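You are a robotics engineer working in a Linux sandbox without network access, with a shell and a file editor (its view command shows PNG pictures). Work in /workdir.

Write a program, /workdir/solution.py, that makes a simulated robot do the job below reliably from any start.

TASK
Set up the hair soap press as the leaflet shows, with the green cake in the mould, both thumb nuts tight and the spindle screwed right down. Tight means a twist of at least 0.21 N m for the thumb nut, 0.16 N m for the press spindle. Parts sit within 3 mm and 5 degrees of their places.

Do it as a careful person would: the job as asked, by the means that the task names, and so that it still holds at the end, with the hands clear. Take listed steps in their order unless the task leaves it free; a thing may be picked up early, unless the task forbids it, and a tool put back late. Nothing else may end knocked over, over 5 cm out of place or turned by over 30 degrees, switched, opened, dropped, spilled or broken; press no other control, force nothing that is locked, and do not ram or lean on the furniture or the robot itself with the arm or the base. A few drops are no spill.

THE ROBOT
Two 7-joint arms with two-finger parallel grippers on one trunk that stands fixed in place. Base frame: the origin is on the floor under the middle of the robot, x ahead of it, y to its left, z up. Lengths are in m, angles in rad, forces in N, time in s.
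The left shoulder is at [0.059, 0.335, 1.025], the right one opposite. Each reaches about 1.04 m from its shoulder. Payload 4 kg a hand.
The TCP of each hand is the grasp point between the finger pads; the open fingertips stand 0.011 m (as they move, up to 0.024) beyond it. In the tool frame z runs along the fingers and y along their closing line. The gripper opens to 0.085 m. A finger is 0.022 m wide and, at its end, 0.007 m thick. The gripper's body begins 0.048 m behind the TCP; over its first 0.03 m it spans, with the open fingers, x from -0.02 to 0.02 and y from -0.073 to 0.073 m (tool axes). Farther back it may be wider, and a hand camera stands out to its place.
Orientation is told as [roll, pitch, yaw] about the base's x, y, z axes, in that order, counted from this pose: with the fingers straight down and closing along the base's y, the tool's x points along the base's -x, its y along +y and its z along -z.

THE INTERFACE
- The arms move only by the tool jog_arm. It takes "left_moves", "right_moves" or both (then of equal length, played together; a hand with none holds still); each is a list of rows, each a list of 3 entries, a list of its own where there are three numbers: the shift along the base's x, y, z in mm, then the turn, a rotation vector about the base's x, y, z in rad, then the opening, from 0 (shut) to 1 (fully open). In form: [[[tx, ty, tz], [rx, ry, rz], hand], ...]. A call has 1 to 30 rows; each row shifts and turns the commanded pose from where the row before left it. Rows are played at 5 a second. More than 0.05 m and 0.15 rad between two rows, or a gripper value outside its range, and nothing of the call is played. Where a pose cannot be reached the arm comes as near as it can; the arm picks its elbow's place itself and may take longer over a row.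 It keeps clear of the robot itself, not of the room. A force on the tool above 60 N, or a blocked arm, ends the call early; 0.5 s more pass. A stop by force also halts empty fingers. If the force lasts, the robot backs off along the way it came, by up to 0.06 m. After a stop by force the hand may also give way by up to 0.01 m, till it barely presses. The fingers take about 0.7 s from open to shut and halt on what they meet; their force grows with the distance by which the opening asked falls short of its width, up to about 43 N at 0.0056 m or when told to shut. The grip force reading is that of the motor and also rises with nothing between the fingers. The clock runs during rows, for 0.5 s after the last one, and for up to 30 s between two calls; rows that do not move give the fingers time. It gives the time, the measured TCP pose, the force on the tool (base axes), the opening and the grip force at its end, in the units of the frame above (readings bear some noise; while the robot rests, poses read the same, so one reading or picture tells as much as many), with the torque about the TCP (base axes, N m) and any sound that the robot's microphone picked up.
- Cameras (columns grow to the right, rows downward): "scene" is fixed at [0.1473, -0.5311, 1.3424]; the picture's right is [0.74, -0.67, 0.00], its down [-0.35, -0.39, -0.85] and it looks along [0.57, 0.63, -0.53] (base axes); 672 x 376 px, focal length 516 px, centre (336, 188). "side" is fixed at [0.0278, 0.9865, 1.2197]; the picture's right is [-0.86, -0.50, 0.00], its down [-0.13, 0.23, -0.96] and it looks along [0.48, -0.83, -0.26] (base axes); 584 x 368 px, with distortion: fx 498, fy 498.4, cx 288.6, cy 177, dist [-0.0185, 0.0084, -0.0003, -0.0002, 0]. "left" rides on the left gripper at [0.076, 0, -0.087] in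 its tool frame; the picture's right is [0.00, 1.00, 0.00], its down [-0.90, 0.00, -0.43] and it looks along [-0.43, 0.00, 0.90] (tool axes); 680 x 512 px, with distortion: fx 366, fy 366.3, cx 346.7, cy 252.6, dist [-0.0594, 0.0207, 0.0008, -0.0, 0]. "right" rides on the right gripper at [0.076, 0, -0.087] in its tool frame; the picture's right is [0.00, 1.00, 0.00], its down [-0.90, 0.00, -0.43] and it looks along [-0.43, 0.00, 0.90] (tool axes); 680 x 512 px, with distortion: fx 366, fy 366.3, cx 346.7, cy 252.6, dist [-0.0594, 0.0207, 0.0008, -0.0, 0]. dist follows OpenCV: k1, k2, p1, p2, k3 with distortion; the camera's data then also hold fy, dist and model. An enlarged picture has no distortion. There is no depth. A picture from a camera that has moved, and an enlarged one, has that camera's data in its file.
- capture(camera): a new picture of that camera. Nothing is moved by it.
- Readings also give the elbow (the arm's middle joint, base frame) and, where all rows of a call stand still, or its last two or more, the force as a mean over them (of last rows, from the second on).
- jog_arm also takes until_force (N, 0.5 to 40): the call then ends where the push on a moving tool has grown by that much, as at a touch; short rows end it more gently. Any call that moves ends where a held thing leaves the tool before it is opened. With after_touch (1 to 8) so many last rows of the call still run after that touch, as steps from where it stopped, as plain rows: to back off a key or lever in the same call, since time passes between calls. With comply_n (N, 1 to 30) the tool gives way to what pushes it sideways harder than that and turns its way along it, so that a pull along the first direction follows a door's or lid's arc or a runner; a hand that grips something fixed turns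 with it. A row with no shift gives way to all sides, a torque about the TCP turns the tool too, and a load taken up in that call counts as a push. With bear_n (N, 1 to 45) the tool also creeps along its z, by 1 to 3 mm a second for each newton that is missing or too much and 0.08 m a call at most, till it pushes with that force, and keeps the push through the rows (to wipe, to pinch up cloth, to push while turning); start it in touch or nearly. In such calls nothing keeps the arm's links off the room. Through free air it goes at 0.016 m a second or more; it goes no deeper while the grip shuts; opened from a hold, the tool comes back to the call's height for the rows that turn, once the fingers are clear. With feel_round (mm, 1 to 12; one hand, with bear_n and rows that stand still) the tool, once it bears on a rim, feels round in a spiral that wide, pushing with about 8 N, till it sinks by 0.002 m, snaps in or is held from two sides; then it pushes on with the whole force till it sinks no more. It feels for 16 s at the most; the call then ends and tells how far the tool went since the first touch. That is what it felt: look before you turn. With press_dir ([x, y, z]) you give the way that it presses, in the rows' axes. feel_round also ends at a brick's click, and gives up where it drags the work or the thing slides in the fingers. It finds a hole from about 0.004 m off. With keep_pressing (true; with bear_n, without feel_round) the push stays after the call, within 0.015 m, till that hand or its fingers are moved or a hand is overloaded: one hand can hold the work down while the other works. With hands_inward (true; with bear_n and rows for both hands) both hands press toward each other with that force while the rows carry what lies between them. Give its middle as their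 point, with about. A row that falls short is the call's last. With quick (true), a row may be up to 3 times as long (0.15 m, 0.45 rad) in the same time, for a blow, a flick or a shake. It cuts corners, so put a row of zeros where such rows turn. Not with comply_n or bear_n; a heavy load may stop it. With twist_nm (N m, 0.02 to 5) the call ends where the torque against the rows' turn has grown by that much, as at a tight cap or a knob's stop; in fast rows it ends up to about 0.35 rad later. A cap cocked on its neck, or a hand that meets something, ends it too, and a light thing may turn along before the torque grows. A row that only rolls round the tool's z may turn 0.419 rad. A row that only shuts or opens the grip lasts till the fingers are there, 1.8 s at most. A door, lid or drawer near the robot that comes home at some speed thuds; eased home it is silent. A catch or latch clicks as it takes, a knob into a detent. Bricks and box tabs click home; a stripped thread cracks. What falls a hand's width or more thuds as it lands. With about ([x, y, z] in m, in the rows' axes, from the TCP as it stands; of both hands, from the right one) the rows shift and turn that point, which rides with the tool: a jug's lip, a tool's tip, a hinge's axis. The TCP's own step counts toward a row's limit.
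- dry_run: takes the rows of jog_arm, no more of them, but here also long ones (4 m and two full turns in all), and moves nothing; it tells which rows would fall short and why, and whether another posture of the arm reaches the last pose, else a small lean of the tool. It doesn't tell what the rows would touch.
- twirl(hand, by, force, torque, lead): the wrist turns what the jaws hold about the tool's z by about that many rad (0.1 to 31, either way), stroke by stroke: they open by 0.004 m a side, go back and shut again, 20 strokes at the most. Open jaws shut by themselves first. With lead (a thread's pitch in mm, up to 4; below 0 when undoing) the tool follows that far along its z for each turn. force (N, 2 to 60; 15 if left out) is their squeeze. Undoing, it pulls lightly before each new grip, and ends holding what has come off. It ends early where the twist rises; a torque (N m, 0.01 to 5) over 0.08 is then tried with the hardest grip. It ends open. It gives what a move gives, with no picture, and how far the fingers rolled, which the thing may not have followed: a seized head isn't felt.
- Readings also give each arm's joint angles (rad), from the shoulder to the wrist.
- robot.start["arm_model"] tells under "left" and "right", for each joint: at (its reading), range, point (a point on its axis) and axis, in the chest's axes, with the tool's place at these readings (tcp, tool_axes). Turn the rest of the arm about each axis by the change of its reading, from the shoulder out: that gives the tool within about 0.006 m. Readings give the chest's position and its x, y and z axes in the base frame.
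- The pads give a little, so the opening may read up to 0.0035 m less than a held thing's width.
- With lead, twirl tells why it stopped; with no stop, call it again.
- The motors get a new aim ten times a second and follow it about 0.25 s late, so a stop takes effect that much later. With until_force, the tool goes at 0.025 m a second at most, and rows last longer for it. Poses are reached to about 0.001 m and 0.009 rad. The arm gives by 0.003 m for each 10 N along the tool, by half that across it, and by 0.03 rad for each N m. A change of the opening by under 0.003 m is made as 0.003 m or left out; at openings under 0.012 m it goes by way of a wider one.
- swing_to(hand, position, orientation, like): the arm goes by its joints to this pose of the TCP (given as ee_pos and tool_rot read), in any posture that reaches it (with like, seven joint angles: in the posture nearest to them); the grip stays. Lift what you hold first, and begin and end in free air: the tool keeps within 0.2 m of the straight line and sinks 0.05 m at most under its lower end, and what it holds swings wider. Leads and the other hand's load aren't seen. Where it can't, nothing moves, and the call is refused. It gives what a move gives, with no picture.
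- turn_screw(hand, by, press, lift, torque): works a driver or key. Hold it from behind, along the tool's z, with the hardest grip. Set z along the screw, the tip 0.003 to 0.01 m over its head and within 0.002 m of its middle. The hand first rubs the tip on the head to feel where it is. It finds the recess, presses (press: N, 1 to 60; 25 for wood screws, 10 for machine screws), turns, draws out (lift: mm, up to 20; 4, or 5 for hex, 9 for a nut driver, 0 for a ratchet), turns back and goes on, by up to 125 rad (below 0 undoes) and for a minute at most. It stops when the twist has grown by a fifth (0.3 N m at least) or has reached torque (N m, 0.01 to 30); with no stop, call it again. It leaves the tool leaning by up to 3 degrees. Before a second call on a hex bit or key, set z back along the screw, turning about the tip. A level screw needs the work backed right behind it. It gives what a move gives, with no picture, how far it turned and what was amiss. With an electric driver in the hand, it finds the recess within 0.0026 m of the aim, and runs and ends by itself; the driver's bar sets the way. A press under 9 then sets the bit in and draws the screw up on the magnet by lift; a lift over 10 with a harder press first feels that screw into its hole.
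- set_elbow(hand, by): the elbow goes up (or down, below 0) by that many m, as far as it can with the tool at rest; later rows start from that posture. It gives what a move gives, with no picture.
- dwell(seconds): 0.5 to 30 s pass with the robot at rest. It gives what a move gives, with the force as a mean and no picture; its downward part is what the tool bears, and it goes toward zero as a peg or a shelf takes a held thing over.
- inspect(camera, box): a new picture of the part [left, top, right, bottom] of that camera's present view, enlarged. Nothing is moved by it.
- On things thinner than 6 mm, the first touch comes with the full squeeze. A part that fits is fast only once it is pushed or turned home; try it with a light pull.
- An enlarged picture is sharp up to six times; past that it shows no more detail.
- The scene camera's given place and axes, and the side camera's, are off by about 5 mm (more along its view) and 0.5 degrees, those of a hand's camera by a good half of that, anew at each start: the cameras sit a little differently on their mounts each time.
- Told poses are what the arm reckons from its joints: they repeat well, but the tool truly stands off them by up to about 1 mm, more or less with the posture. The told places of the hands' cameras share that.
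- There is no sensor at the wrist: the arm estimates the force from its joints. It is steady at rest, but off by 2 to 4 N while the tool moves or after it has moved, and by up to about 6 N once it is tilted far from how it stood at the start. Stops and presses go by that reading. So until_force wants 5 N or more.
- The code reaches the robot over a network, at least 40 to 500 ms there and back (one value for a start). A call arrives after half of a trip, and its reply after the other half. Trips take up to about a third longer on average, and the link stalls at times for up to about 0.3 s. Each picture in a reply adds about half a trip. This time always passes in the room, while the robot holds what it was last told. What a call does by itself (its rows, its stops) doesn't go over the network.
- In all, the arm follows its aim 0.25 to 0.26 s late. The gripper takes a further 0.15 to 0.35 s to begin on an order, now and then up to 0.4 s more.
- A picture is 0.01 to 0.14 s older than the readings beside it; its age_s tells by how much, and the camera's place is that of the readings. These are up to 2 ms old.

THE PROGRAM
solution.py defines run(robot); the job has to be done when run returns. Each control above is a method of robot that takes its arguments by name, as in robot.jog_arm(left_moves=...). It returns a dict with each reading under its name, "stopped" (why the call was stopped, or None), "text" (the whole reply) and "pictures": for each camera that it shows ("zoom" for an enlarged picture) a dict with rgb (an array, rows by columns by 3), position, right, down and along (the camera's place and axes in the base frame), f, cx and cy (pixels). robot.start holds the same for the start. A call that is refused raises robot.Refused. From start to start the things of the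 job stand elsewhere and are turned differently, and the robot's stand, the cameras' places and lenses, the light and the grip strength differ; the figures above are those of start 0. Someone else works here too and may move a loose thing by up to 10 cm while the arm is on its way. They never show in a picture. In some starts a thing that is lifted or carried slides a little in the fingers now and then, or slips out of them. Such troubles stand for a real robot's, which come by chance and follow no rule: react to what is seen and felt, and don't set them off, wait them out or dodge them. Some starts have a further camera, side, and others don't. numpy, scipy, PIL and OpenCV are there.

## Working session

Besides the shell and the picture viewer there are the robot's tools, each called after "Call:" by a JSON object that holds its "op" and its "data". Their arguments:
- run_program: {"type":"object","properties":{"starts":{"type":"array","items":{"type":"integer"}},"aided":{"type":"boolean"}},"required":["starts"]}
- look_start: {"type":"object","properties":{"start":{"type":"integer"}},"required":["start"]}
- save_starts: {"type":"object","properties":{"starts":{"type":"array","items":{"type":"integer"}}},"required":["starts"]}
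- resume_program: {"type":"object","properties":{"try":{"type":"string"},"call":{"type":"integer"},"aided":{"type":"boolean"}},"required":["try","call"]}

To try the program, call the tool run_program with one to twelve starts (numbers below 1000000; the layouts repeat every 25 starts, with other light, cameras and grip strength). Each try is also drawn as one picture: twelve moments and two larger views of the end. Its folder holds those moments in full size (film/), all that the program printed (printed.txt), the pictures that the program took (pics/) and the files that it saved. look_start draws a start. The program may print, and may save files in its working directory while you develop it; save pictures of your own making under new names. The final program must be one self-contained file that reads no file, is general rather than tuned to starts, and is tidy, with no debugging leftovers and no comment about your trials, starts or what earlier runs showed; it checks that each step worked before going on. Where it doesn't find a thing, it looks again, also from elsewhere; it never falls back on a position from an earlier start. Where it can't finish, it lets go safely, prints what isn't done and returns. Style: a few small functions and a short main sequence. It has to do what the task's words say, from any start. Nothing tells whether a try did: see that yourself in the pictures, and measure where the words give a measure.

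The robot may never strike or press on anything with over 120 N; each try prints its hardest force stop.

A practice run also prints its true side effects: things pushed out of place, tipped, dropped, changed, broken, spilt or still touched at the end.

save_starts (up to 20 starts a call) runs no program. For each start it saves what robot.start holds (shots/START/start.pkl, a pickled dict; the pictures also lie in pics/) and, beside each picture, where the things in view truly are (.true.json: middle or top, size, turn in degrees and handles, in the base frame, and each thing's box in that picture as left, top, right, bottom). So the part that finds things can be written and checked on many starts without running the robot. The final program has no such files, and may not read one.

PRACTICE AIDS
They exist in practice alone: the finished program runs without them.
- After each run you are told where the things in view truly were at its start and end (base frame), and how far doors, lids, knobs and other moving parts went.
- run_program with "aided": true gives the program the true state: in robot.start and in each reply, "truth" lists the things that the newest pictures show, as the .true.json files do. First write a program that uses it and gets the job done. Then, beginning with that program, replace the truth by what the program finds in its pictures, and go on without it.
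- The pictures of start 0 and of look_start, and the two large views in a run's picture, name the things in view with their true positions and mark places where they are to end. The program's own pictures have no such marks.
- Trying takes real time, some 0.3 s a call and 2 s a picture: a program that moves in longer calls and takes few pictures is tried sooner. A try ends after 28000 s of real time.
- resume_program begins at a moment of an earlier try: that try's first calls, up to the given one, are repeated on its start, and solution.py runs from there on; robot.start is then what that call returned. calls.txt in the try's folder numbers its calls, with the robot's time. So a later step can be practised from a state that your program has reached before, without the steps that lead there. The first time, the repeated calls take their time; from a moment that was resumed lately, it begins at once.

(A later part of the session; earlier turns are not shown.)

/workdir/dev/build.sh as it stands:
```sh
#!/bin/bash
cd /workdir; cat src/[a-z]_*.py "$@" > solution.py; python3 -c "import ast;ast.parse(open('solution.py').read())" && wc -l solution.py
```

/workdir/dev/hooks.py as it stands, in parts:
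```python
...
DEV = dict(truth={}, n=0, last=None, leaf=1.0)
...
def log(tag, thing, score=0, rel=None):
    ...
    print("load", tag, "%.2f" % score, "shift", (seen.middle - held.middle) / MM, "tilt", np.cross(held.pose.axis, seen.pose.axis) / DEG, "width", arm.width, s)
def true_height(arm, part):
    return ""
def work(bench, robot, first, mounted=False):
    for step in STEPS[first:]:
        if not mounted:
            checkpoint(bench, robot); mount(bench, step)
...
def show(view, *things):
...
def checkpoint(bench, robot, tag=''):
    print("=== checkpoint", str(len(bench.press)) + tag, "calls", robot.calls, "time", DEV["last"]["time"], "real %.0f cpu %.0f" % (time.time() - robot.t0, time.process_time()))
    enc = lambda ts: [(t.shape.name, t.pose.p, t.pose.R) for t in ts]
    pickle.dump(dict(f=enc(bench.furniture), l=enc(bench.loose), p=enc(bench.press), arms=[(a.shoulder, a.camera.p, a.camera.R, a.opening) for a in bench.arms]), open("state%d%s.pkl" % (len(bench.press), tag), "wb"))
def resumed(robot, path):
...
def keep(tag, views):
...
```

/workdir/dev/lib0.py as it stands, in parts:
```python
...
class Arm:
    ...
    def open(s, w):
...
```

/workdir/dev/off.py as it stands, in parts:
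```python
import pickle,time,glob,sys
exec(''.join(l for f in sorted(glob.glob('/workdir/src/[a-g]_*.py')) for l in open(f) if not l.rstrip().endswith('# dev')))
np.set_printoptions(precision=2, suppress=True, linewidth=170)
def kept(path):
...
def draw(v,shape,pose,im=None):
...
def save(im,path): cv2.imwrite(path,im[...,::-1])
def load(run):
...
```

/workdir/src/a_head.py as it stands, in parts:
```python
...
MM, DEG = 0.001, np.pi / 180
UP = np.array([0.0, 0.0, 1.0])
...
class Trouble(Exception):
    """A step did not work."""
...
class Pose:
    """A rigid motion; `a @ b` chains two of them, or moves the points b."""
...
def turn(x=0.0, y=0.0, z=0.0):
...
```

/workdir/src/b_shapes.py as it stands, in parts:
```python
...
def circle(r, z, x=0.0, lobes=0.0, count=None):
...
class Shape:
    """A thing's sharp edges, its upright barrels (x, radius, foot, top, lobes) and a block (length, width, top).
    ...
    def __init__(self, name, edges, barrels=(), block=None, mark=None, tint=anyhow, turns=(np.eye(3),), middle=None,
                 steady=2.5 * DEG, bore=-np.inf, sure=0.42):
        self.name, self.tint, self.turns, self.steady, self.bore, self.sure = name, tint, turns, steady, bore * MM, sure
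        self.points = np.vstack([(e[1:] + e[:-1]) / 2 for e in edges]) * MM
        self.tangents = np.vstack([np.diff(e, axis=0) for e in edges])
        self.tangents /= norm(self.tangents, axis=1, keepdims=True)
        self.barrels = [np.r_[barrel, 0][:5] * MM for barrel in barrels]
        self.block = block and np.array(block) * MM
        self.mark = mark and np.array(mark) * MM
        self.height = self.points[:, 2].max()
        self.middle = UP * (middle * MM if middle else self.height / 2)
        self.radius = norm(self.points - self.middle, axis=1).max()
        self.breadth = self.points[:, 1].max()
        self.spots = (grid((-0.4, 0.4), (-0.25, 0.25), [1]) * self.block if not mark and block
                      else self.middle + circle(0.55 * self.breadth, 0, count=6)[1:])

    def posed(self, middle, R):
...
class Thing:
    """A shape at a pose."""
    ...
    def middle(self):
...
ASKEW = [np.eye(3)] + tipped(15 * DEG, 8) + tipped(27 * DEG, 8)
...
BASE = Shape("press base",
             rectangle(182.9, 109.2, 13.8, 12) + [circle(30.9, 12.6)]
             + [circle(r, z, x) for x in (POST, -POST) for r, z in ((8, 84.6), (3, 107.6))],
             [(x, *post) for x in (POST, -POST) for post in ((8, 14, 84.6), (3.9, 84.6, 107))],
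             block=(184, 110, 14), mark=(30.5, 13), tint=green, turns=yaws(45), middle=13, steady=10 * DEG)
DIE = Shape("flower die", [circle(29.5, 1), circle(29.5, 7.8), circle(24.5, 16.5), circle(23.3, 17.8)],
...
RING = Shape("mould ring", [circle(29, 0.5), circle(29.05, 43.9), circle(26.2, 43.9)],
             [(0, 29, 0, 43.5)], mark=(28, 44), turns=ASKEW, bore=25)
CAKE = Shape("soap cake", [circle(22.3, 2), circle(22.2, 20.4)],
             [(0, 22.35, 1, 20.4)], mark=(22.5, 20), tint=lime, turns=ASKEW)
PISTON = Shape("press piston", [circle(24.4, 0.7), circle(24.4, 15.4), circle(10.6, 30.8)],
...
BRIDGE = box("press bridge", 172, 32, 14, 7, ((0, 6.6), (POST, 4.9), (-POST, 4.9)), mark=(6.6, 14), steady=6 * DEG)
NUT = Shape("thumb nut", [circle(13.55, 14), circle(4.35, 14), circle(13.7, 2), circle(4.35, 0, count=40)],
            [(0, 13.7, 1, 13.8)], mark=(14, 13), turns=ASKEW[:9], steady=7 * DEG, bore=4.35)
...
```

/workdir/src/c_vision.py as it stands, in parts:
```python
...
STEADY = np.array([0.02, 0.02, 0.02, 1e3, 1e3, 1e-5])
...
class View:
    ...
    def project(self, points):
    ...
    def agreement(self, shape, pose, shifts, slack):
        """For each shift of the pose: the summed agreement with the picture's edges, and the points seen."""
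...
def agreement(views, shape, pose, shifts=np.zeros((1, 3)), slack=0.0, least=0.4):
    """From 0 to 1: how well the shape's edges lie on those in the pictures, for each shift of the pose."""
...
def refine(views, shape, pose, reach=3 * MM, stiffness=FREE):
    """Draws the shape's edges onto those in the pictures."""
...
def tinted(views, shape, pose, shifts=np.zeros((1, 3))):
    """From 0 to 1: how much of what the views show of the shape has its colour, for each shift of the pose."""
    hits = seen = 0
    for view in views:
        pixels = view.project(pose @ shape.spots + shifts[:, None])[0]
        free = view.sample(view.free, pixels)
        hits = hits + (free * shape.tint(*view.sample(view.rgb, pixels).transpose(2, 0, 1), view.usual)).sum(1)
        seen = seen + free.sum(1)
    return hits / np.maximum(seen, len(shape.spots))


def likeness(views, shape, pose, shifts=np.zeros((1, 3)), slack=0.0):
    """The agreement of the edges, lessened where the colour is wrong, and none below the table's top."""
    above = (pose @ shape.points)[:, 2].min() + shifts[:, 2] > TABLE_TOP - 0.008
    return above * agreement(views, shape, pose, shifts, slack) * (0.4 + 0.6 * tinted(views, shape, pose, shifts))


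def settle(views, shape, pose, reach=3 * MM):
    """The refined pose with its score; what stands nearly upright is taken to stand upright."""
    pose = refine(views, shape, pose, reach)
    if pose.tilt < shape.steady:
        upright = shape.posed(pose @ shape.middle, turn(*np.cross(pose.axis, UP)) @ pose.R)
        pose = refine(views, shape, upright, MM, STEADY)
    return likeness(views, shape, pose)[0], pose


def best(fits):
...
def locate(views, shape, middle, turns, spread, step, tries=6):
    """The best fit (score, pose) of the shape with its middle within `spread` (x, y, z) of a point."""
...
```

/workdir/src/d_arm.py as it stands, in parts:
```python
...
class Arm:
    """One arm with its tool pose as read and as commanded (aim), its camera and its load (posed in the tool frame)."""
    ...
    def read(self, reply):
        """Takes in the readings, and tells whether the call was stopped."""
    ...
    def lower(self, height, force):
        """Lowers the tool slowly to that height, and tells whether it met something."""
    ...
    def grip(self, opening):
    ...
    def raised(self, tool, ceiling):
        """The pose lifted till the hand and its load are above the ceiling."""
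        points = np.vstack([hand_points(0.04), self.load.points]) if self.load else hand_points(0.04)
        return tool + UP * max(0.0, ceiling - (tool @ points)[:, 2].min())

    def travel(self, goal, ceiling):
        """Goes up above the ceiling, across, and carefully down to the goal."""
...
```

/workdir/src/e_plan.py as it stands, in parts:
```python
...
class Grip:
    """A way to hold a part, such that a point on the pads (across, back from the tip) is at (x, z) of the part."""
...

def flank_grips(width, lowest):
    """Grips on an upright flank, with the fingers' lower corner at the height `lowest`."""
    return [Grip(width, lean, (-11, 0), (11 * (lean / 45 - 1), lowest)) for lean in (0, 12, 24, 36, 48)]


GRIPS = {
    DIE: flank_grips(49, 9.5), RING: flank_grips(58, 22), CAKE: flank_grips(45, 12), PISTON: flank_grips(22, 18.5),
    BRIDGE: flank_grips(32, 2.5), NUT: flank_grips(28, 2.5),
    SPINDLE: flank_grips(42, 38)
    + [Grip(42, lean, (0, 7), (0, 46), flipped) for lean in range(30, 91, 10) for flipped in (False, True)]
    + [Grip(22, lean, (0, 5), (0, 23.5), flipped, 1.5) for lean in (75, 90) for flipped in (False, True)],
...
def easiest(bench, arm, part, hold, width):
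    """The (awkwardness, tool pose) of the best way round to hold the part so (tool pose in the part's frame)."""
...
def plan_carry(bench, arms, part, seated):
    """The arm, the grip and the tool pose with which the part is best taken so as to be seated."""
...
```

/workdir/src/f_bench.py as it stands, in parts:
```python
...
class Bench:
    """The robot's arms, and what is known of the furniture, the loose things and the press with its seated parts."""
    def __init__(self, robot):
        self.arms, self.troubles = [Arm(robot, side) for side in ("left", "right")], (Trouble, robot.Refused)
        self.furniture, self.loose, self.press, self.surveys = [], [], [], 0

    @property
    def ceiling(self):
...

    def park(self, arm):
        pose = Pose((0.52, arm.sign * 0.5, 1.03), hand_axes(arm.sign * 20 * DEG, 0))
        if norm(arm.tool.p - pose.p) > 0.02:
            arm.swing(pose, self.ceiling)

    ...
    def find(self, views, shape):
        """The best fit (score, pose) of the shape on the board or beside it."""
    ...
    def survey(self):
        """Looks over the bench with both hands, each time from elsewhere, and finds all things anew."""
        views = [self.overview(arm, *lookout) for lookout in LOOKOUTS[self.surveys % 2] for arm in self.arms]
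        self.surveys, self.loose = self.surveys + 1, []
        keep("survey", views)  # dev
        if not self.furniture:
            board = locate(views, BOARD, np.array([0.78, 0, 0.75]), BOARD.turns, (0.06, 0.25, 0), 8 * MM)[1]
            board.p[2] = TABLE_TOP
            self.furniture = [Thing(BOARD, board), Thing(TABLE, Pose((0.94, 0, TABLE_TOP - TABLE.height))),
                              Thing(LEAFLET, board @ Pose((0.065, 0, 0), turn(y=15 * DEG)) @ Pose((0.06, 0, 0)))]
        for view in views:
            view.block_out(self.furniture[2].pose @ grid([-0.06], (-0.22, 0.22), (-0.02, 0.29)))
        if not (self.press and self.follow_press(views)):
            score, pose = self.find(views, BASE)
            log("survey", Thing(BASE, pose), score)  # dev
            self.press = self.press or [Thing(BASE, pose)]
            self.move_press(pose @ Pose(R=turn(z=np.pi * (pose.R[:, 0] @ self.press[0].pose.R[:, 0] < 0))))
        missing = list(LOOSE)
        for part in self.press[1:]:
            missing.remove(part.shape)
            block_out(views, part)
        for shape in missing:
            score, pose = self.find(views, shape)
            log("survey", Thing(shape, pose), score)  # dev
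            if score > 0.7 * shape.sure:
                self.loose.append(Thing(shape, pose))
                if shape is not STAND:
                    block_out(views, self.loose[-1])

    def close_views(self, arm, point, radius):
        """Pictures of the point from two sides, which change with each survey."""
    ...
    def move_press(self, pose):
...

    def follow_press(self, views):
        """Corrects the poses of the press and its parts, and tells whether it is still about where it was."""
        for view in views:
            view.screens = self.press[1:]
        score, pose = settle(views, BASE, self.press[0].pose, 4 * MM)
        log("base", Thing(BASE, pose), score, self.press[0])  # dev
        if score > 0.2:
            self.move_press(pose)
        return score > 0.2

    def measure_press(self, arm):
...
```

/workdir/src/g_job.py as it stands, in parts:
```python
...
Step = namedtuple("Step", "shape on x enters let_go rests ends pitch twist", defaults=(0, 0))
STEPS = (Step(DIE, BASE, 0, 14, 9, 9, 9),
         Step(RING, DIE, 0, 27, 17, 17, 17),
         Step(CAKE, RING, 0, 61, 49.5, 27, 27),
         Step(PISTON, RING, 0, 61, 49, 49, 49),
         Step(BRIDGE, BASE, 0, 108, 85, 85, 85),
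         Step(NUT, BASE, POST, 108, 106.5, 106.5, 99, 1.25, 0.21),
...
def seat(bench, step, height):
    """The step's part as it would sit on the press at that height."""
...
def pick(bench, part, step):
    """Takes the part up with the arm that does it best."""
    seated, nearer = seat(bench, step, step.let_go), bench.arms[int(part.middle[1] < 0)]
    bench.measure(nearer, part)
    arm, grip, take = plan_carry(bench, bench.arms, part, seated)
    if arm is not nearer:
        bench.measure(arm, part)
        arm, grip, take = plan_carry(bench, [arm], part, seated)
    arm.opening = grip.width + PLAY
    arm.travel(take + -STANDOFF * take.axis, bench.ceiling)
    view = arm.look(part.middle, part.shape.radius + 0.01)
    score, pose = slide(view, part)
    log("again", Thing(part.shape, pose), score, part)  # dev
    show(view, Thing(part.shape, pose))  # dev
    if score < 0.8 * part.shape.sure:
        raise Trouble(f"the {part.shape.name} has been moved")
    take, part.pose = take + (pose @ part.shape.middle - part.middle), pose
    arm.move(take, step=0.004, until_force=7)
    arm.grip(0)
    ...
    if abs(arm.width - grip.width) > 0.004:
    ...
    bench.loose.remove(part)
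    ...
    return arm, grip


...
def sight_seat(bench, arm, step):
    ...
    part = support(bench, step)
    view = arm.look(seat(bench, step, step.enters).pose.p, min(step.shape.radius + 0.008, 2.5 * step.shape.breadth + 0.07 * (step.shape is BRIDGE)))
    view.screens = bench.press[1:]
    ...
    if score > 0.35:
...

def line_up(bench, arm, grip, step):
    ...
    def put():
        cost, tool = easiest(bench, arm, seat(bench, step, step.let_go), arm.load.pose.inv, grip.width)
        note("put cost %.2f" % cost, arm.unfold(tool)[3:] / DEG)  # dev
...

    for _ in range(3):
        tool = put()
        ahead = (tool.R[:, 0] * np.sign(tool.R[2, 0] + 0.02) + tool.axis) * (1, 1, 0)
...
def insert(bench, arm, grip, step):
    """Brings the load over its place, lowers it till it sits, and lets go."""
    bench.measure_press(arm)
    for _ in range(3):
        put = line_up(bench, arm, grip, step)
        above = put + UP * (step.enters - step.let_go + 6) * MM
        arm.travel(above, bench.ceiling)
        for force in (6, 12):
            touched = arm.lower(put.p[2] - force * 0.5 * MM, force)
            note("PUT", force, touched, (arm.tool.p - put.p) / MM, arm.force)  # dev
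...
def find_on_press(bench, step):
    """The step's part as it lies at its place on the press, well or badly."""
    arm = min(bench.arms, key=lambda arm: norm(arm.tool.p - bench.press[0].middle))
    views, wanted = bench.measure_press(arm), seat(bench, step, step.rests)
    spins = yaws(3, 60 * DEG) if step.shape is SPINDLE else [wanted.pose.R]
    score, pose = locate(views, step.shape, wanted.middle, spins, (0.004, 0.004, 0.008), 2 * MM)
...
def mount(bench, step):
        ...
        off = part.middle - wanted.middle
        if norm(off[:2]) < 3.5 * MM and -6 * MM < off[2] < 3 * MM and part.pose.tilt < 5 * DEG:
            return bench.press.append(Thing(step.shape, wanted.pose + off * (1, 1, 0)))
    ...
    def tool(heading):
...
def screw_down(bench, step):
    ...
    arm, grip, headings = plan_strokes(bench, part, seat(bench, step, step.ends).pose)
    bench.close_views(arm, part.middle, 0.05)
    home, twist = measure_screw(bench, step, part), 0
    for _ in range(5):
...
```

View /tmp/m.png

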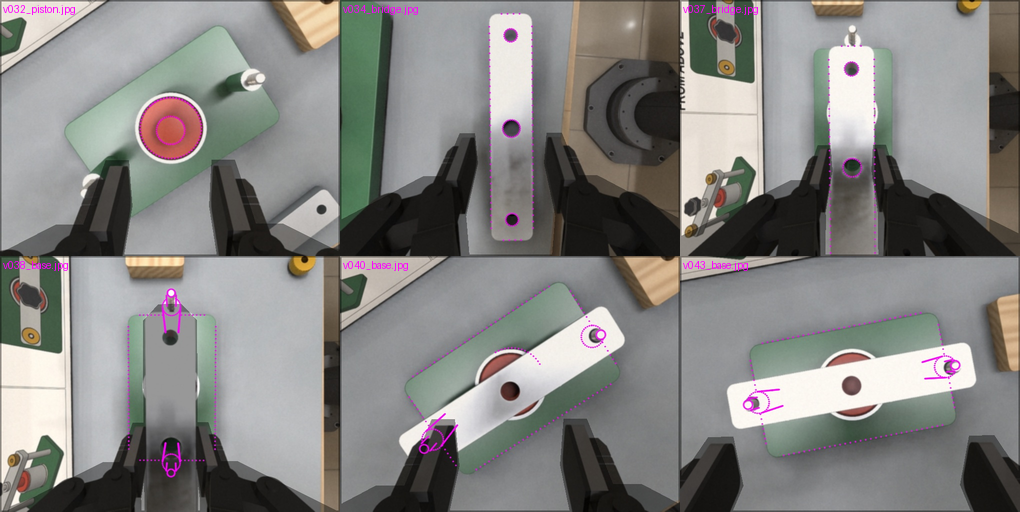

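```bash
cd /workdir; python3 - <<'E'
import re
def sub(path, a, b, n=1):
    s=open(path).read()
    assert s.count(a)>=1, (path, a)
    open(path,'w').write(s.replace(a,b) if n==0 else s.replace(a,b,n))
B='src/b_shapes.py'; C='src/c_vision.py'; F='src/f_bench.py'; G='src/g_job.py'; E='src/e_plan.py'
sub(B,"else self.middle + circle(0.55 * self.breadth, 0, count=6)[1:])","else self.middle + circle((0.8 if block else 0.55) * self.breadth, 0, count=6)[1:])")
sub(B,"middle=13, steady=10 * DEG)","middle=13, steady=np.inf)")
sub(C,"    return hits / np.maximum(seen, len(shape.spots))","    return hits / np.maximum(seen, 0.5 * len(shape.spots))")
sub(C,"""    return above * agreement(views, shape, pose, shifts, slack) * (0.4 + 0.6 * tinted(views, shape, pose, shifts))""",
"""    colour = 1.0 if shape.tint is anyhow else 0.4 + 0.6 * tinted(views, shape, pose, shifts)
    return above * colour * agreement(views, shape, pose, shifts, slack)""")
sub(C,"""    pose = refine(views, shape, pose, reach)
    if pose.tilt < shape.steady:
        upright = shape.posed(pose @ shape.middle, turn(*np.cross(pose.axis, UP)) @ pose.R)
        pose = refine(views, shape, upright, MM, STEADY)
""","""    if shape.steady < np.inf:
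        pose, reach = refine(views, shape, pose, reach), MM
    if pose.tilt < shape.steady:
        pose = refine(views, shape, shape.posed(pose @ shape.middle, turn(z=pose.yaw)), reach, STEADY)
""")
E
grep -n "base\b" runs/026_start8/printed.txt | head -30; grep -n "cake\|Trouble" runs/026_start0/printed.txt | head -40; cat dev/t11.py
```

```text
3:survey press base 0.64 [718 -65 807] tilt 0.0 err [-0.1 -0.3 -1. ] tilt 0
22:base press base 0.41 [719 -66 807] tilt 0.0 err [ 0.7 -0.5 -1.1] tilt 0 rel [ 0.8 -0.3 -0.2] yaw 0.02
25:near press base 0.75 [719 -65 807] tilt 0.0 err [ 0.6 -0.  -1.1] tilt 0 rel [-0.1  0.5 -0. ] yaw -0.39
28:base press base 0.46 [718 -65 808] tilt 0.0 err [ 0.1 -0.2 -0.4] tilt 0 rel [-0.5 -0.2  0.8] yaw 0.29
35:base press base 0.34 [718 -65 808] tilt 0.0 err [ 0.   0.2 -0.1] tilt 0 rel [-0.   0.4  0.3] yaw -0.13
43:base press base 0.41 [718 -65 807] tilt 0.0 err [ 0.  -0.2 -0.5] tilt 0 rel [-0.2 -0.3 -0.5] yaw 0.15
50:base press base 0.36 [717 -65 809] tilt 0.0 err [-0.7  0.4  1.3] tilt 0 rel [-0.6  0.7  1.9] yaw -0.41
56:base press base 0.37 [718 -65 808] tilt 0.0 err [ 0.1 -0.  -0.3] tilt 0 rel [ 0.2 -0.4 -1.6] yaw 0.36
63:base press base 0.25 [718 -65 807] tilt 0.0 err [ 0.2 -0.  -0.7] tilt 0 rel [ 0.2 -0.  -0.4] yaw 0.15
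69:base press base 0.37 [718 -65 808] tilt 0.0 err [ 0.1  0.1 -0.5] tilt 0 rel [0.4 0.3 0.3] yaw -0.26
76:base press base 0.16 [723 -66 815] tilt 0.0 err [ 4.8 -1.4  7.1] tilt 0 rel [ 4.6 -1.8  7.6] yaw -0.05
78:base press base 0.36 [718 -65 808] tilt 0.0 err [ 0.4 -0.3 -0.1] tilt 0 rel [ 0.2 -0.3  0.3] yaw -0.08
81:base press base 0.50 [718 -65 806] tilt 0.0 err [ 0.2 -0.2 -1.8] tilt 0 rel [-0.1  0.1 -1.6] yaw 0.24
93:base press base 0.31 [718 -65 808] tilt 0.0 err [ 0.1 -0.5 -0.1] tilt 0 rel [-0.1 -0.3  1.7] yaw 0.26
96:base press base 0.48 [718 -65 807] tilt 0.0 err [ 0.3 -0.1 -1. ] tilt 0 rel [ 0.2  0.4 -0.9] yaw -0.19
106:base press base 0.36 [718 -66 808] tilt 0.0 err [ 0.  -0.7 -0.2] tilt 0 rel [-0.3 -0.6  0.8] yaw -0.38
109:base press base 0.56 [718 -66 807] tilt 0.0 err [ 0.2 -0.5 -0.9] tilt 0 rel [ 0.2  0.1 -0.7] yaw 0.24
119:base press base 0.34 [718 -65 808] tilt 0.0 err [ 0.3 -0.4 -0.3] tilt 0 rel [0.1 0.1 0.6] yaw 0.13
122:base press base 0.50 [719 -65 807] tilt 0.0 err [ 0.6 -0.3 -1.4] tilt 0 rel [ 0.3  0.1 -1.1] yaw -0.01
132:base press base 0.35 [718 -66 808] tilt 0.0 err [ 0.4 -0.8 -0.1] tilt 0 rel [-0.2 -0.5  1.3] yaw -0.50
135:base press base 0.48 [718 -65 807] tilt 0.0 err [ 0.4 -0.1 -0.6] tilt 0 rel [-0.   0.7 -0.5] yaw 0.76
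145:base press base 0.36 [718 -65 808] tilt 0.0 err [ 0.3 -0.4  0.3] tilt 0 rel [-0.1 -0.3  0.8] yaw -0.25
148:base press base 0.49 [718 -65 807] tilt 0.0 err [ 0.1 -0.2 -0.8] tilt 0 rel [-0.2  0.2 -1.1] yaw 0.03
7:survey soap cake 0.74 [520  66 764] tilt 0.0 err [ 0.3  0.2 -1.5] tilt 0
21:Trouble: the flower die has been moved.
24:Trouble: the flower die is not on the press.
29:survey soap cake 0.77 [520  67 764] tilt 0.0 err [ 0.2  0.6 -1.3] tilt 0
63:measure soap cake 0.74 [520  66 763] tilt 0.0 err [ 0.2  0.1 -2.2] tilt 0
64:plan soap cake cost 0.24 right grip 1 lean 12 [ 7.85 -9.08 -0.23]
65:measure soap cake 0.74 [520  66 763] tilt 0.0 err [ 0.3 -0.  -1.7] tilt 0
66:plan soap cake cost 0.24 right grip 1 lean 12 [ 7.72 -9.19 -1.04]
67:again soap cake 0.63 [520  66 763] tilt 0.0 err [ 0.2 -0.1 -1.7] tilt 0 rel [-0.1 -0.1  0. ] yaw 1.37
74:Trouble: the place of the soap cake is out of reach.
76:ON PRESS soap cake 0.29 [714  -4 786] tilt 10.0 err [195.  -70.   20.8] tilt 0 rel [ 2.8 -0.3 21.7] yaw 0.01
77:Trouble: the soap cake is not on the press.
81:survey soap cake 0.74 [520  66 763] tilt 0.0 err [ 0.7  0.3 -1.9] tilt 0
88:measure soap cake 0.70 [519  67 761] tilt 0.0 err [ 0.1  0.5 -3.6] tilt 0
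89:plan soap cake cost 0.24 right grip 1 lean 12 [ 8.06 -8.89  1.06]
90:measure soap cake 0.71 [519  66 764] tilt 0.0 err [ 0.5 -0.2 -1.4] tilt 0
91:plan soap cake cost 0.24 right grip 1 lean 12 [ 7.96 -8.98  0.48]
92:again soap cake 0.65 [520  66 764] tilt 0.0 err [ 0.6 -0.1 -1.4] tilt 0 rel [0.1 0.  0. ] yaw 0.48
99:Trouble: the place of the soap cake is out of reach.
101:ON PRESS soap cake 0.29 [713  -7 781] tilt 11.4 err [193.2 -72.7  15.6] tilt 0 rel [-2.5  2.1 15.6] yaw -7.02
102:Trouble: the soap cake is not on the press.
106:survey soap cake 0.77 [520  66 763] tilt 0.0 err [ 0.2  0.4 -1.7] tilt 0
113:measure soap cake 0.72 [520  66 763] tilt 0.0 err [-0.1  0.1 -2.2] tilt 0
114:plan soap cake cost 0.24 right grip 1 lean 12 [ 7.49 -9.37 -2.47]
115:measure soap cake 0.71 [520  66 762] tilt 0.0 err [ 0.1  0.1 -3. ] tilt 0
116:plan soap cake cost 0.24 right grip 1 lean 12 [ 7.5  -9.37 -2.4 ]
117:again soap cake 0.57 [520  66 762] tilt 0.0 err [-0.2  0.1 -3. ] tilt 0 rel [-0.1  0.3  0. ] yaw 0.63
124:Trouble: the place of the soap cake is out of reach.
126:ON PRESS soap cake 0.30 [715  -6 779] tilt 5.6 err [195.7 -72.3  14.2] tilt 0 rel [-1.1 -1.7 14.8] yaw -0.22
127:Trouble: the soap cake is not on the press.
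131:survey soap cake 0.74 [519  66 763] tilt 0.0 err [ 0.4  0.1 -1.6] tilt 0
138:measure soap cake 0.71 [519  66 763] tilt 0.0 err [ 0.3 -0.  -1.8] tilt 0
139:plan soap cake cost 0.24 right grip 1 lean 12 [ 7.74 -9.17 -0.95]
140:measure soap cake 0.71 [519  66 763] tilt 0.0 err [ 0.5  0.  -2.4] tilt 0
141:plan soap cake cost 0.24 right grip 1 lean 12 [ 7.67 -9.23 -1.4 ]
142:again soap cake 0.59 [519  65 763] tilt 0.0 err [ 0.1 -0.6 -2.4] tilt 0 rel [-0.4 -0.6  0. ] yaw -0.11
149:Trouble: the place of the soap cake is out of reach.
151:ON PRESS soap cake 0.27 [712  -5 778] tilt 11.4 err [192.4 -70.9  12.7] tilt 0 rel [ 1.3  2.9 13.5] yaw 7.61
152:Trouble: the soap cake is not on the press.
156:survey soap cake 0.77 [520  67 763] tilt 0.0 err [ 0.5  0.9 -2. ] tilt 0
from off import *
import multiprocessing as mp
cv2.setNumThreads(1)
def one(path):
    views,truth=kept(path); t0=time.process_time()
    for v in views: v.block_out(grid((0.3, TABLE_EDGE + 0.005), (-0.8, 0.8), [TABLE_TOP]))
    b=Bench.__new__(Bench); b.furniture,b.loose,b.press,b.surveys=[],[],[],0
    b.arms=[0,1]; it=iter(views); b.overview=lambda *a:next(it)
    seen=[]; f=b.find
    def find(views,shape):
        r=f(views,shape); seen.append((shape,)+tuple(r)); return r
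    b.find=find; b.survey()
    out=path.split('/')[-2][4:]+' '+path.split('/')[-1][:4]+' %2.0fs '%(time.process_time()-t0)
    bd=truth.get('work board')
    out+='board %s '%np.round((b.furniture[0].pose.p-bd[0]['centre'])[:2]/MM)
    for shape,score,pose in seen:
        c=pose@(UP*shape.height/2); T=truth.get(shape.name,[])
        if not T: out+=' %s?'%shape.name[-4:]; continue
        t=min(T,key=lambda t:norm(c-t['centre'])); e=norm(c-t['centre'])/MM; dt=pose.tilt/DEG-t['tilt']
        out+=' %s %.2f'%(shape.name.split()[-1][:4],score)+('[%.0f@%d,%d]'%(e,c[0]/MM,c[1]/MM) if e>5 else '')+('<%.0f>'%dt if abs(dt)>8 else '')
    for i in (1,3):
        v=views[i]; save(np.clip(v.rgb*(0.4+0.6*v.free[...,None])+(1-v.free[...,None])*np.array([60,0,0]),0,255).astype(np.uint8),'/tmp/%s_%s_%d.png'%(path.split('/')[-2][4:],path.split('/')[-1][:4],i))
    return out
if __name__=='__main__':
    with mp.Pool(2) as p:
        for o in p.imap(one,sorted(glob.glob(sys.argv[1] if len(sys.argv)>1 else '/workdir/runs/025_*/k*_survey.pkl'))): print(o,flush=True)
```

```bash
cd /workdir/dev; cat > t14.py <<'E'
from off import *
ims=[]
for path in sorted(glob.glob('/workdir/runs/026_*/k*_measure.pkl')):
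    views,truth=kept(path)
    t=truth['soap cake'][0]; c=np.array(t['centre'])
    px=views[1].project(c[None])[0][0]
    if norm(px-views[1].centre)>400 or abs(px-(340,256)).max()>40: continue
    pose=Pose(c-UP*0.011)
    sc,p=settle(views,CAKE,pose)
    print(path[-30:],t['tilt'],'%.2f'%sc,(p.p-pose.p)/MM, t.get('size'))
    if len(ims)<6 and path.split('/')[-1][:4] in ('k017','k021','k018','k019','k020','k022','k023'):
        for v in views:
            a=v.project(c[None])[0][0].astype(int); im=draw(v,CAKE,pose)
            ims.append(cv2.resize(im[a[1]-100:a[1]+100,a[0]-100:a[0]+100],None,fx=2,fy=2,interpolation=cv2.INTER_CUBIC))
save(np.vstack([np.hstack(ims[::2]),np.hstack(ims[1::2])]),'/tmp/m.png')
E
python3 t14.py
```

```text
ns/026_start0/k023_measure.pkl 0 0.74 [ 0.22  0.13 -1.35] [0.045, 0.045, 0.022]
ns/026_start0/k024_measure.pkl 0 0.74 [ 0.33 -0.03 -0.83] [0.045, 0.045, 0.022]
ns/026_start0/k033_measure.pkl 0 0.70 [ 0.1   0.57 -2.79] [0.045, 0.045, 0.022]
ns/026_start0/k034_measure.pkl 0 0.70 [ 0.48 -0.18 -0.58] [0.045, 0.045, 0.022]
ns/026_start0/k043_measure.pkl 0 0.72 [-0.11  0.08 -1.41] [0.045, 0.045, 0.022]
ns/026_start0/k044_measure.pkl 0 0.71 [ 0.25  0.01 -1.59] [0.045, 0.045, 0.022]
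ns/026_start0/k053_measure.pkl 0 0.71 [ 0.28 -0.04 -0.98] [0.045, 0.045, 0.022]
ns/026_start0/k054_measure.pkl 0 0.71 [ 0.5   0.04 -1.59] [0.045, 0.045, 0.022]
ns/026_start0/k063_measure.pkl 0 0.74 [-0.    0.45 -1.22] [0.045, 0.045, 0.022]
ns/026_start0/k064_measure.pkl 0 0.68 [ 0.27  0.13 -0.54] [0.045, 0.045, 0.022]
ns/026_start0/k072_measure.pkl 0 0.69 [ 0.65 -0.13 -1.63] [0.045, 0.045, 0.022]
ns/026_start3/k017_measure.pkl 0 0.75 [ 0.16 -0.62  0.17] [0.045, 0.045, 0.022]
ns/026_start8/k020_measure.pkl 16 0.53 [ 0.32  0.19 -2.61] [0.045, 0.045, 0.022]
```

View /tmp/m.png

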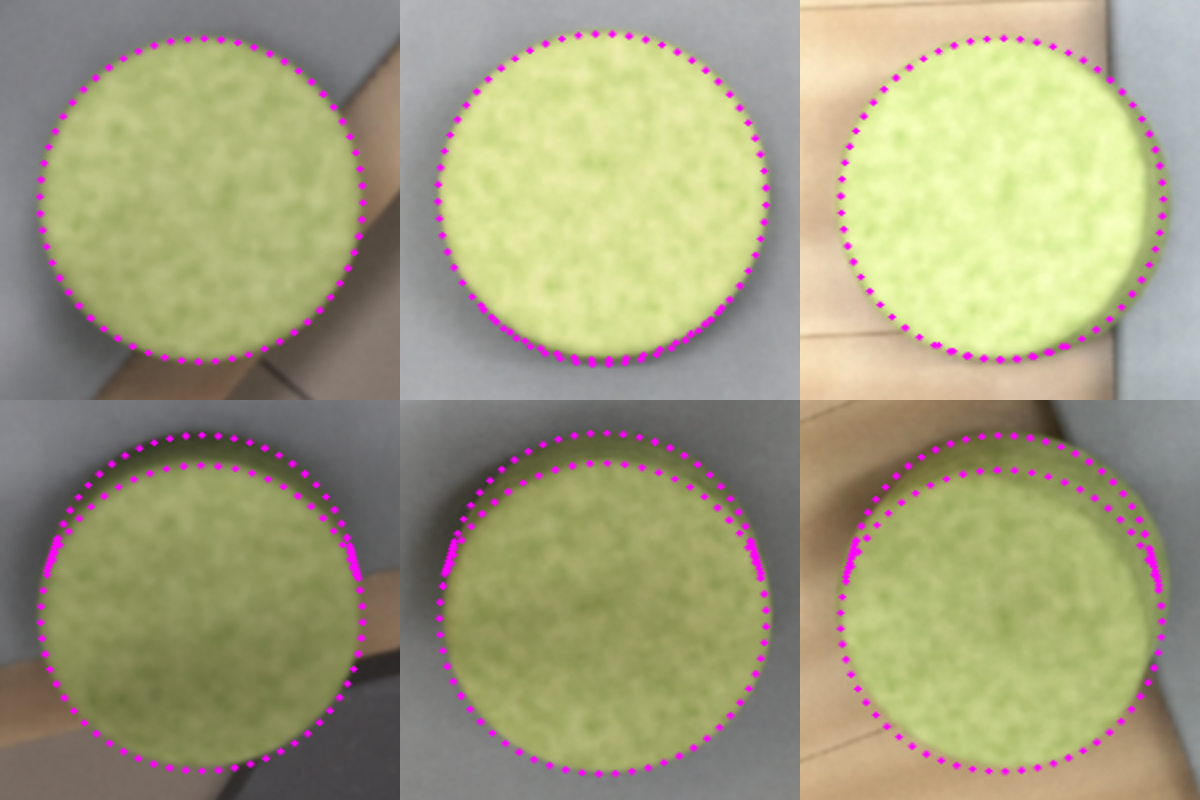

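```bash
cd /workdir/dev; cat > t15.py <<'E'
from off import *
D=[]
for path in sorted(glob.glob('/workdir/runs/026_*/k*_measure.pkl')):
    views,truth=kept(path)
    t=truth['soap cake'][0]; c=np.array(t['centre'])
    px=views[1].project(c[None])[0][0]
    if abs(px-(340,256)).max()<40: D.append((views,c))
P=[]
for path in sorted(glob.glob('/workdir/runs/026_*/k*_press.pkl')):
    views,truth=kept(path)
    c=np.array(truth['soap cake'][0]['centre']); b=np.array(truth['press base'][0]['centre']); r=np.array(truth['mould ring'][0]['centre']); ps=np.array(truth['press piston'][0]['centre'])
    if norm((c-b)[:2])<0.01 and norm((ps-b)[:2])>0.03:
        P.append((views,c,r)); print(path[-28:],'cake-base',(c-b)/MM,'ring-base',(r-b)/MM)
for e in ([(22.3,2),(22.2,20.4)],[(22.3,1.5),(22.1,20.4)],[(22.3,1.5),(21.9,21)],[(22.3,1.2),(22.0,20)],[(22.2,1.2),(22.1,19.8)]):
    S=Shape('c',[circle(*k) for k in e],[(0,22.35,1,e[1][1])],mark=(22.5,20),tint=lime,turns=ASKEW)
    R=np.array([np.r_[r[0],(r[1].p-c+UP*0.011)/MM] for v,c in D for r in [settle(v,S,Pose(c-UP*0.011))]])
    print(e,R.mean(0),R.std(0))
    for v,c,r in P:
        for w in v: w.screens=[Thing(RING,Pose(r-UP*0.022))]
        f=settle(v,S,Pose(c-UP*0.011)); print('     on press %.2f'%f[0],(f[1].p-c+UP*0.011)/MM,'%.1f'%(f[1].tilt/DEG),end='')
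    print()
v,c,r=P[0]
save(np.hstack([draw(w,CAKE,Pose(c-UP*0.011))[130:390,210:470] for v,c,r in P[:3] for w in v]),'/tmp/m.png')
E
python3 t15.py
```

```text
ns/026_start0/k070_press.pkl cake-base [  1.  -1. -16.] ring-base [  1.  -1. -15.]
ns/026_start0/k073_press.pkl cake-base [  1.  -1. -16.] ring-base [  1.  -1. -15.]
ns/026_start3/k023_press.pkl cake-base [  0.  -1. -16.] ring-base [  1.   0. -15.]
ns/026_start8/k026_press.pkl cake-base [  3.   1. -16.] ring-base [  2.   0. -15.]
[(22.3, 2), (22.2, 20.4)] [ 0.7   0.27  0.05 -1.31] [0.05 0.2  0.28 0.78]
     on press 0.77 [ 0.61  0.36 -2.46] 0.0     on press 0.76 [ 0.51 -0.06 -1.39] 0.0     on press 0.76 [ 0.55 -0.18 -1.97] 0.0     on press 0.74 [-0.27  0.17 -0.18] 0.0
[(22.3, 1.5), (22.1, 20.4)] [ 0.7   0.24  0.06 -0.92] [0.05 0.23 0.27 0.78]
     on press 0.77 [ 0.6   0.32 -1.98] 0.0     on press 0.76 [ 0.37 -0.06 -1.26] 0.0     on press 0.77 [ 0.59 -0.14 -1.75] 0.0     on press 0.74 [-0.23  0.13 -0.05] 0.0
[(22.3, 1.5), (21.9, 21)] [ 0.69  0.24 -0.   -0.84] [0.05 0.22 0.38 0.78]
     on press 0.77 [ 0.6   0.22 -1.75] 0.0     on press 0.76 [ 0.36 -0.1  -0.7 ] 0.0     on press 0.77 [ 0.59 -0.14 -1.89] 0.0     on press 0.77 [-0.08 -0.46 -1.46] 0.0
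[(22.3, 1.2), (22.0, 20)] [ 0.7   0.28 -0.02 -0.17] [0.05 0.22 0.36 0.84]
     on press 0.78 [ 0.6   0.28 -1.14] 0.0     on press 0.76 [ 0.35 -0.08 -0.23] 0.0     on press 0.77 [ 0.59 -0.13 -1.18] 0.0     on press 0.77 [-0.08 -0.38 -0.63] 0.0
[(22.2, 1.2), (22.1, 19.8)] [ 0.7   0.36  0.11 -0.27] [0.05 0.21 0.31 0.81]
     on press 0.77 [ 0.61  0.32 -1.38] 0.0     on press 0.76 [ 0.37 -0.03 -0.81] 0.0     on press 0.77 [ 0.64 -0.1  -1.27] 0.0     on press 0.74 [-0.27  0.14  0.62] 0.0
```

View /tmp/m.png

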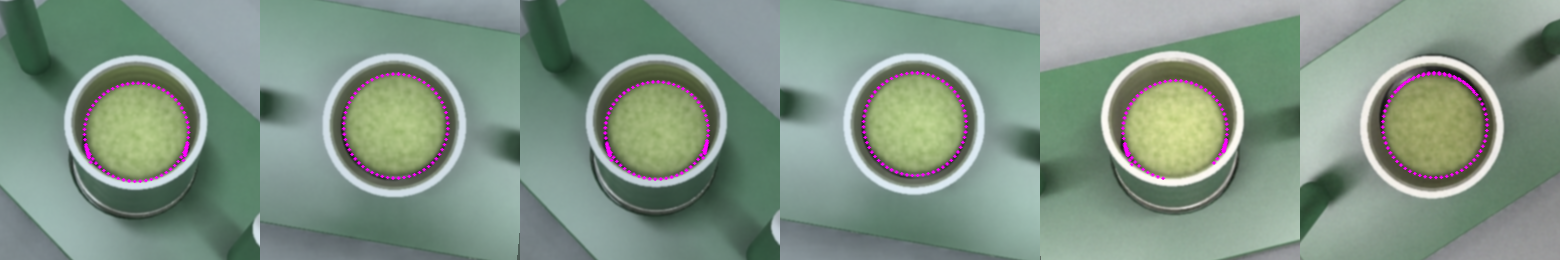

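```bash
cd /workdir; cat > dev/ed.py <<'E'
def sub(path, a, b):
    s=open(path).read()
    assert s.count(a)==1, (path, s.count(a), a)
    open(path,'w').write(s.replace(a,b))
A,B,C,D,E,F,G=('/workdir/src/'+n+'.py' for n in ('a_head','b_shapes','c_vision','d_arm','e_plan','f_bench','g_job'))
H='/workdir/dev/hooks.py'
E
cd dev; python3 - <<'X'
from ed import *
sub(B,"""[circle(22.3, 2), circle(22.2, 20.4)],
             [(0, 22.35, 1, 20.4)]""","""[circle(22.3, 1.2), circle(22, 20)],
             [(0, 22.35, 1, 20)]""")
sub(F,"""        self.furniture, self.loose, self.press, self.surveys = [], [], [], 0
""","""        self.furniture, self.loose, self.press, self.surveys = [], [], [], 0
        self.gauge = None  # the arm whose camera measured the press last
""")
sub(F,"""        if not (self.press and self.follow_press(views)):
            score, pose = self.find(views, BASE)
            log("survey", Thing(BASE, pose), score)  # dev
            self.press = self.press or [Thing(BASE, pose)]
            self.move_press(pose @ Pose(R=turn(z=np.pi * (pose.R[:, 0] @ self.press[0].pose.R[:, 0] < 0))))
        missing""","""        score, pose = best([self.find(views, BASE)] + [settle(views, BASE, base.pose) for base in self.press[:1]])
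        log("survey", Thing(BASE, pose), score)  # dev
        self.press, self.gauge = self.press or [Thing(BASE, pose)], None
        self.move_press(pose @ Pose(R=turn(z=np.pi * (pose.R[:, 0] @ self.press[0].pose.R[:, 0] < 0))))
        missing""")
s=open(F).read()
s=s[:s.index("    def follow_press")]+'''    def measure_press(self, arm, *expected):
        """Looks closely at the press, which may also bear the expected parts, and corrects its pose."""
        base = self.press[0]
        views = self.close_views(arm, base.pose @ (0, 0, 0.05), 0.105)
        keep("press", views)  # dev
        for view in views:
            view.screens = self.press[1:] + list(expected)
        score, pose = locate(views, BASE, base.middle, [base.pose.R], (0.012, 0.012, 0), 2 * MM)
        log("base", Thing(BASE, pose), score, base)  # dev
        if score < 0.25:
            show(views[1], base)  # dev
            raise Trouble("the press is not where it was")
        self.move_press(pose)
        self.gauge = arm
        return views
'''
open(F,'w').write(s)
sub(G,"""        arm, grip, take = plan_carry(bench, [arm], part, seated)
""","""        arm, grip, take = plan_carry(bench, [arm], part, seated)
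    if arm is not bench.gauge:
        bench.measure_press(arm)
""")
sub(G,"min(step.shape.radius + 0.008, 2.5 * step.shape.breadth + 0.07 * (step.shape is BRIDGE)))","step.shape.radius + 0.008)")
sub(G,"""        cost, tool = easiest(bench, arm, seat(bench, step, step.let_go), arm.load.pose.inv, grip.width)""",
"""        cost, tool = easiest(bench, arm, seat(bench, step, step.let_go + 3), arm.load.pose.inv, grip.width)""")
sub(G,"""        return tool

    for _ in range(3):""","""        return tool + UP * -3 * MM

    for _ in range(3):""")
sub(G,"""    bench.measure_press(arm)
    for _ in range(3):
        put""","""    for _ in range(3):
        put""")
sub(G,"""        for force in (6, 12):
            touched = arm.lower(put.p[2] - force * 0.5 * MM, force)""","""        for force, beyond in ((6, MM), (12, 5 * MM)):
            touched = arm.lower(put.p[2] - beyond, force)""")
sub(G,"Step(CAKE, RING, 0, 61, 49.5, 27, 27)","Step(CAKE, RING, 0, 61, 51, 27, 27)")
sub(G,"""    arm = min(bench.arms, key=lambda arm: norm(arm.tool.p - bench.press[0].middle))
    views, wanted = bench.measure_press(arm), seat(bench, step, step.rests)
""","""    views = bench.measure_press(bench.gauge or bench.nearer(bench.press[0]), seat(bench, step, step.rests))
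    wanted = seat(bench, step, step.rests)
""")
sub(G,"bench.arms[int(part.middle[1] < 0)]","bench.nearer(part)")
sub(F,"""    def park(self""","""    def nearer(self, thing):
        return self.arms[int(thing.middle[1] < 0)]

    def park(self""")
sub(G,"""    bench.close_views(arm, part.middle, 0.05)
""","""    bench.gauge = arm
""")
sub(G,"if norm(off[:2]) < 3.5 * MM and -6 * MM < off[2] < 3 * MM","if norm(off[:2]) < 4 * MM and -6 * MM < off[2] < 3 * MM")
sub(E,"""def flank_grips(width, lowest):
    \"\"\"Grips on an upright flank, with the fingers' lower corner at the height `lowest`.\"\"\"
    return [Grip(width, lean, (-11, 0), (11 * (lean / 45 - 1), lowest)) for lean in (0, 12, 24, 36, 48)]""",
"""def flank_grips(width, lowest, x=0):
    \"\"\"Grips on an upright flank, with the fingers' lower corner at the height `lowest`.\"\"\"
    return [Grip(width, lean, (-11, 0), (x + 11 * (lean / 45 - 1), lowest), dislike=abs(x) / 12)
            for lean in (0, 12, 24, 36, 48)]""")
sub(E,"    BRIDGE: flank_grips(32, 2.5), NUT: flank_grips(28, 2.5),","    BRIDGE: [grip for x in (0, -18, 18, -36, 36) for grip in flank_grips(32, 2.5, x)], NUT: flank_grips(28, 2.5),")
sub(H,"def true_height(arm, part):\n    return \"\"","def true_height(arm, part):\n    return \"\"\ndef truths():\n    b = np.array(DEV['truth']['press base'][0]['centre'])\n    print('TRUE', {n.split()[-1]: [np.round((np.array(t['centre']) - b) / MM, 1).tolist() + [t['tilt']] for t in T] for n, T in DEV['truth'].items() if norm((np.array(T[0]['centre']) - b)[:2]) < 0.08})")
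X
cd ..; grep -n "checkpoint 5" -A22 runs/026_start8/printed.txt | head -50
cat > dev/t16.py <<'X'
from off import *
st=pickle.load(open('/workdir/runs/026_start8/state5.pkl','rb'))
S={s.name:s for s in list(globals().values()) if isinstance(s,Shape)}
dec=lambda ts:[Thing(S[n],Pose(p,R)) for n,p,R in ts]
b=Bench.__new__(Bench); b.furniture,b.loose,b.press=dec(st['f']),dec(st['l']),dec(st['p']); b.arms=[]
for side,a in zip(('left','right'),st['arms']):
    arm=Arm.__new__(Arm); arm.side=side; arm.shoulder=a[0]; arm.load=None; b.arms.append(arm)
for t in b.loose+b.press: print(t.shape.name,t.middle/MM,t.pose.yaw/DEG)
part=[t for t in b.loose if t.shape is BRIDGE][0]; seated=seat(b,STEPS[4],85)
for arm in b.arms:
    print(arm.side); print(np.array([[easiest(b,arm,p,g.pose,g.width)[0] for g in GRIPS[BRIDGE]] for p in (part,seated)]))
X
cd dev; python3 t16.py
```

```text
71:=== checkpoint 5 calls 136 time 297.2 real 220 cpu 47
72-measure press bridge 0.93 [565 -90 760] tilt 0.0 err [ 0.3 -0.9 -0.7] tilt 0
73-plan press bridge cost 0.56 right grip 1 lean 12 [11.99  0.37 66.37]
74-again press bridge 0.89 [565 -90 760] tilt 0.0 err [-0.2 -0.8 -0.7] tilt 0 rel [ 0.1  0.5 -0. ] yaw 0.01
75-width 0.0319 tool error [-0.39 -0.06 -0.14] grip 39.1
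76-base press base 0.16 [723 -66 815] tilt 0.0 err [ 4.8 -1.4  7.1] tilt 0 rel [ 4.6 -1.8  7.6] yaw -0.05
77-Trouble: the press is not where it was.
78-base press base 0.36 [718 -65 808] tilt 0.0 err [ 0.4 -0.3 -0.1] tilt 0 rel [ 0.2 -0.3  0.3] yaw -0.08
79-ON PRESS press bridge 0.13 [711 -66 874] tilt 14.8 err [145.8  24.2 113. ] tilt 0 rel [ -8.7   1.4 113.2] yaw 1.58
80-Trouble: the press bridge is not on the press.
81-base press base 0.50 [718 -65 806] tilt 0.0 err [ 0.2 -0.2 -1.8] tilt 0 rel [-0.1  0.1 -1.6] yaw 0.24
82-survey press bridge 0.87 [565 -91 760] tilt 0.0 err [ 0.  -0.6 -0.7] tilt 0
83-survey thumb nut 0.79 [ 556 -231  760] tilt 11.6 err [ 0.1 -3.  -1.5] tilt 0
84-survey thumb nut 0.76 [ 583 -318  759] tilt 12.4 err [ 2.2 -1.2 -2. ] tilt 0
85-survey parts stand 0.50 [ 726 -258  763] tilt 4.2 err [-1.  -0.8 -3.1] tilt 0
86-survey press spindle 0.68 [ 728 -258  786] tilt 0.0 err [ 0.7 -1.  -1.7] tilt 0
87-survey shampoo bar 0.79 [ 639 -392  752] tilt 0.0 err [ 1.1 -2.1 -3.2] tilt 0
88-survey hair oil carton 0.74 [ 759 -386  753] tilt 0.0 err [ 1.4 -1.4 -2.6] tilt 0
89-measure press bridge 0.92 [565 -90 759] tilt 0.0 err [-0.3 -0.3 -2.2] tilt 0
90-plan press bridge cost 0.65 right grip 1 lean 12 [12.    0.32 66.11]
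91-again press bridge 0.15 [564 -87 759] tilt 0.0 err [-30.6 -56.1  -2.2] tilt 0 rel [ 3.3  0.2 -0. ] yaw 0.24
92-Trouble: the press bridge has been moved.
93-base press base 0.31 [718 -65 808] tilt 0.0 err [ 0.1 -0.5 -0.1] tilt 0 rel [-0.1 -0.3  1.7] yaw 0.26
--
157:=== checkpoint 5 calls 300 time 739.0 real 525 cpu 169
press bridge [595.17 -31.55 760.45] 91.60007397977044
thumb nut [ 555.55 -230.59  758.26] 10.027653757659964
thumb nut [ 581.35 -317.79  759.11] -92.39132975900206
parts stand [ 727.11 -257.78  765.52] 88.57439950740886
press spindle [ 728.07 -258.74  805.13] 57.82636593896062
shampoo bar [ 639.31 -391.84  752.23] 176.08174971182783
hair oil carton [ 758.95 -385.99  754.46] -3.8988097251057905
press base [718.1  -65.24 766.36] 5.095195128724717
flower die [719.13 -64.87 771.27] 5.095195128743114
mould ring [719.78 -65.04 792.37] 5.095195128751352
soap cake [722.04 -65.27 790.41] 5.09519512874106
press piston [720.12 -64.92 817.87] 5.095195128745388
left
[[ inf  inf  inf  inf  inf  inf  inf  inf  inf  inf  inf  inf  inf  inf  inf 0.2  0.2  0.2  0.21 0.21 0.96 0.96  inf  inf  inf]
 [ inf  inf 0.08 0.08 0.09  inf  inf 0.09 0.09 0.09  inf  inf 0.32 0.08 0.08  inf 0.73 0.09 0.09 0.09  inf  inf 0.75 0.08 0.08]]
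right
[[ inf  inf  inf  inf  inf  inf  inf  inf  inf  inf  inf  inf  inf  inf  inf 0.92 0.94  inf  inf  inf 0.22 0.22 0.22  inf  inf]
 [ inf 0.02 0.02 0.02 0.02 0.9  0.02 0.02 0.02 0.02  inf 0.02 0.02 0.02 0.02 0.35 0.02 0.02 0.02 0.02  inf 0.47 0.02 0.02 0.02]]
```

```bash
cd /workdir; tail -2 runs/026_start8/calls.txt; cat > dev/r1.py <<'X'

_run = run
def run(robot):
    if robot.start["time"] < 1:
        return _run(robot)
    bench, robot = resumed(robot, "/workdir/runs/026_start8/state5.pkl")
    work(bench, robot, 4)
X
python3 - <<'X'
import sys; sys.path.insert(0,'dev')
from ed import *
sub(H,"""    enc = lambda ts""","""    if "press base" in DEV["truth"] and len(bench.press) in (5, 9): truths()
    enc = lambda ts""")
X
dev/build.sh dev/hooks.py dev/r1.py
```

```text
299 735.9 s jog_arm
300 739.0 s swing_to
1210 solution.py
```

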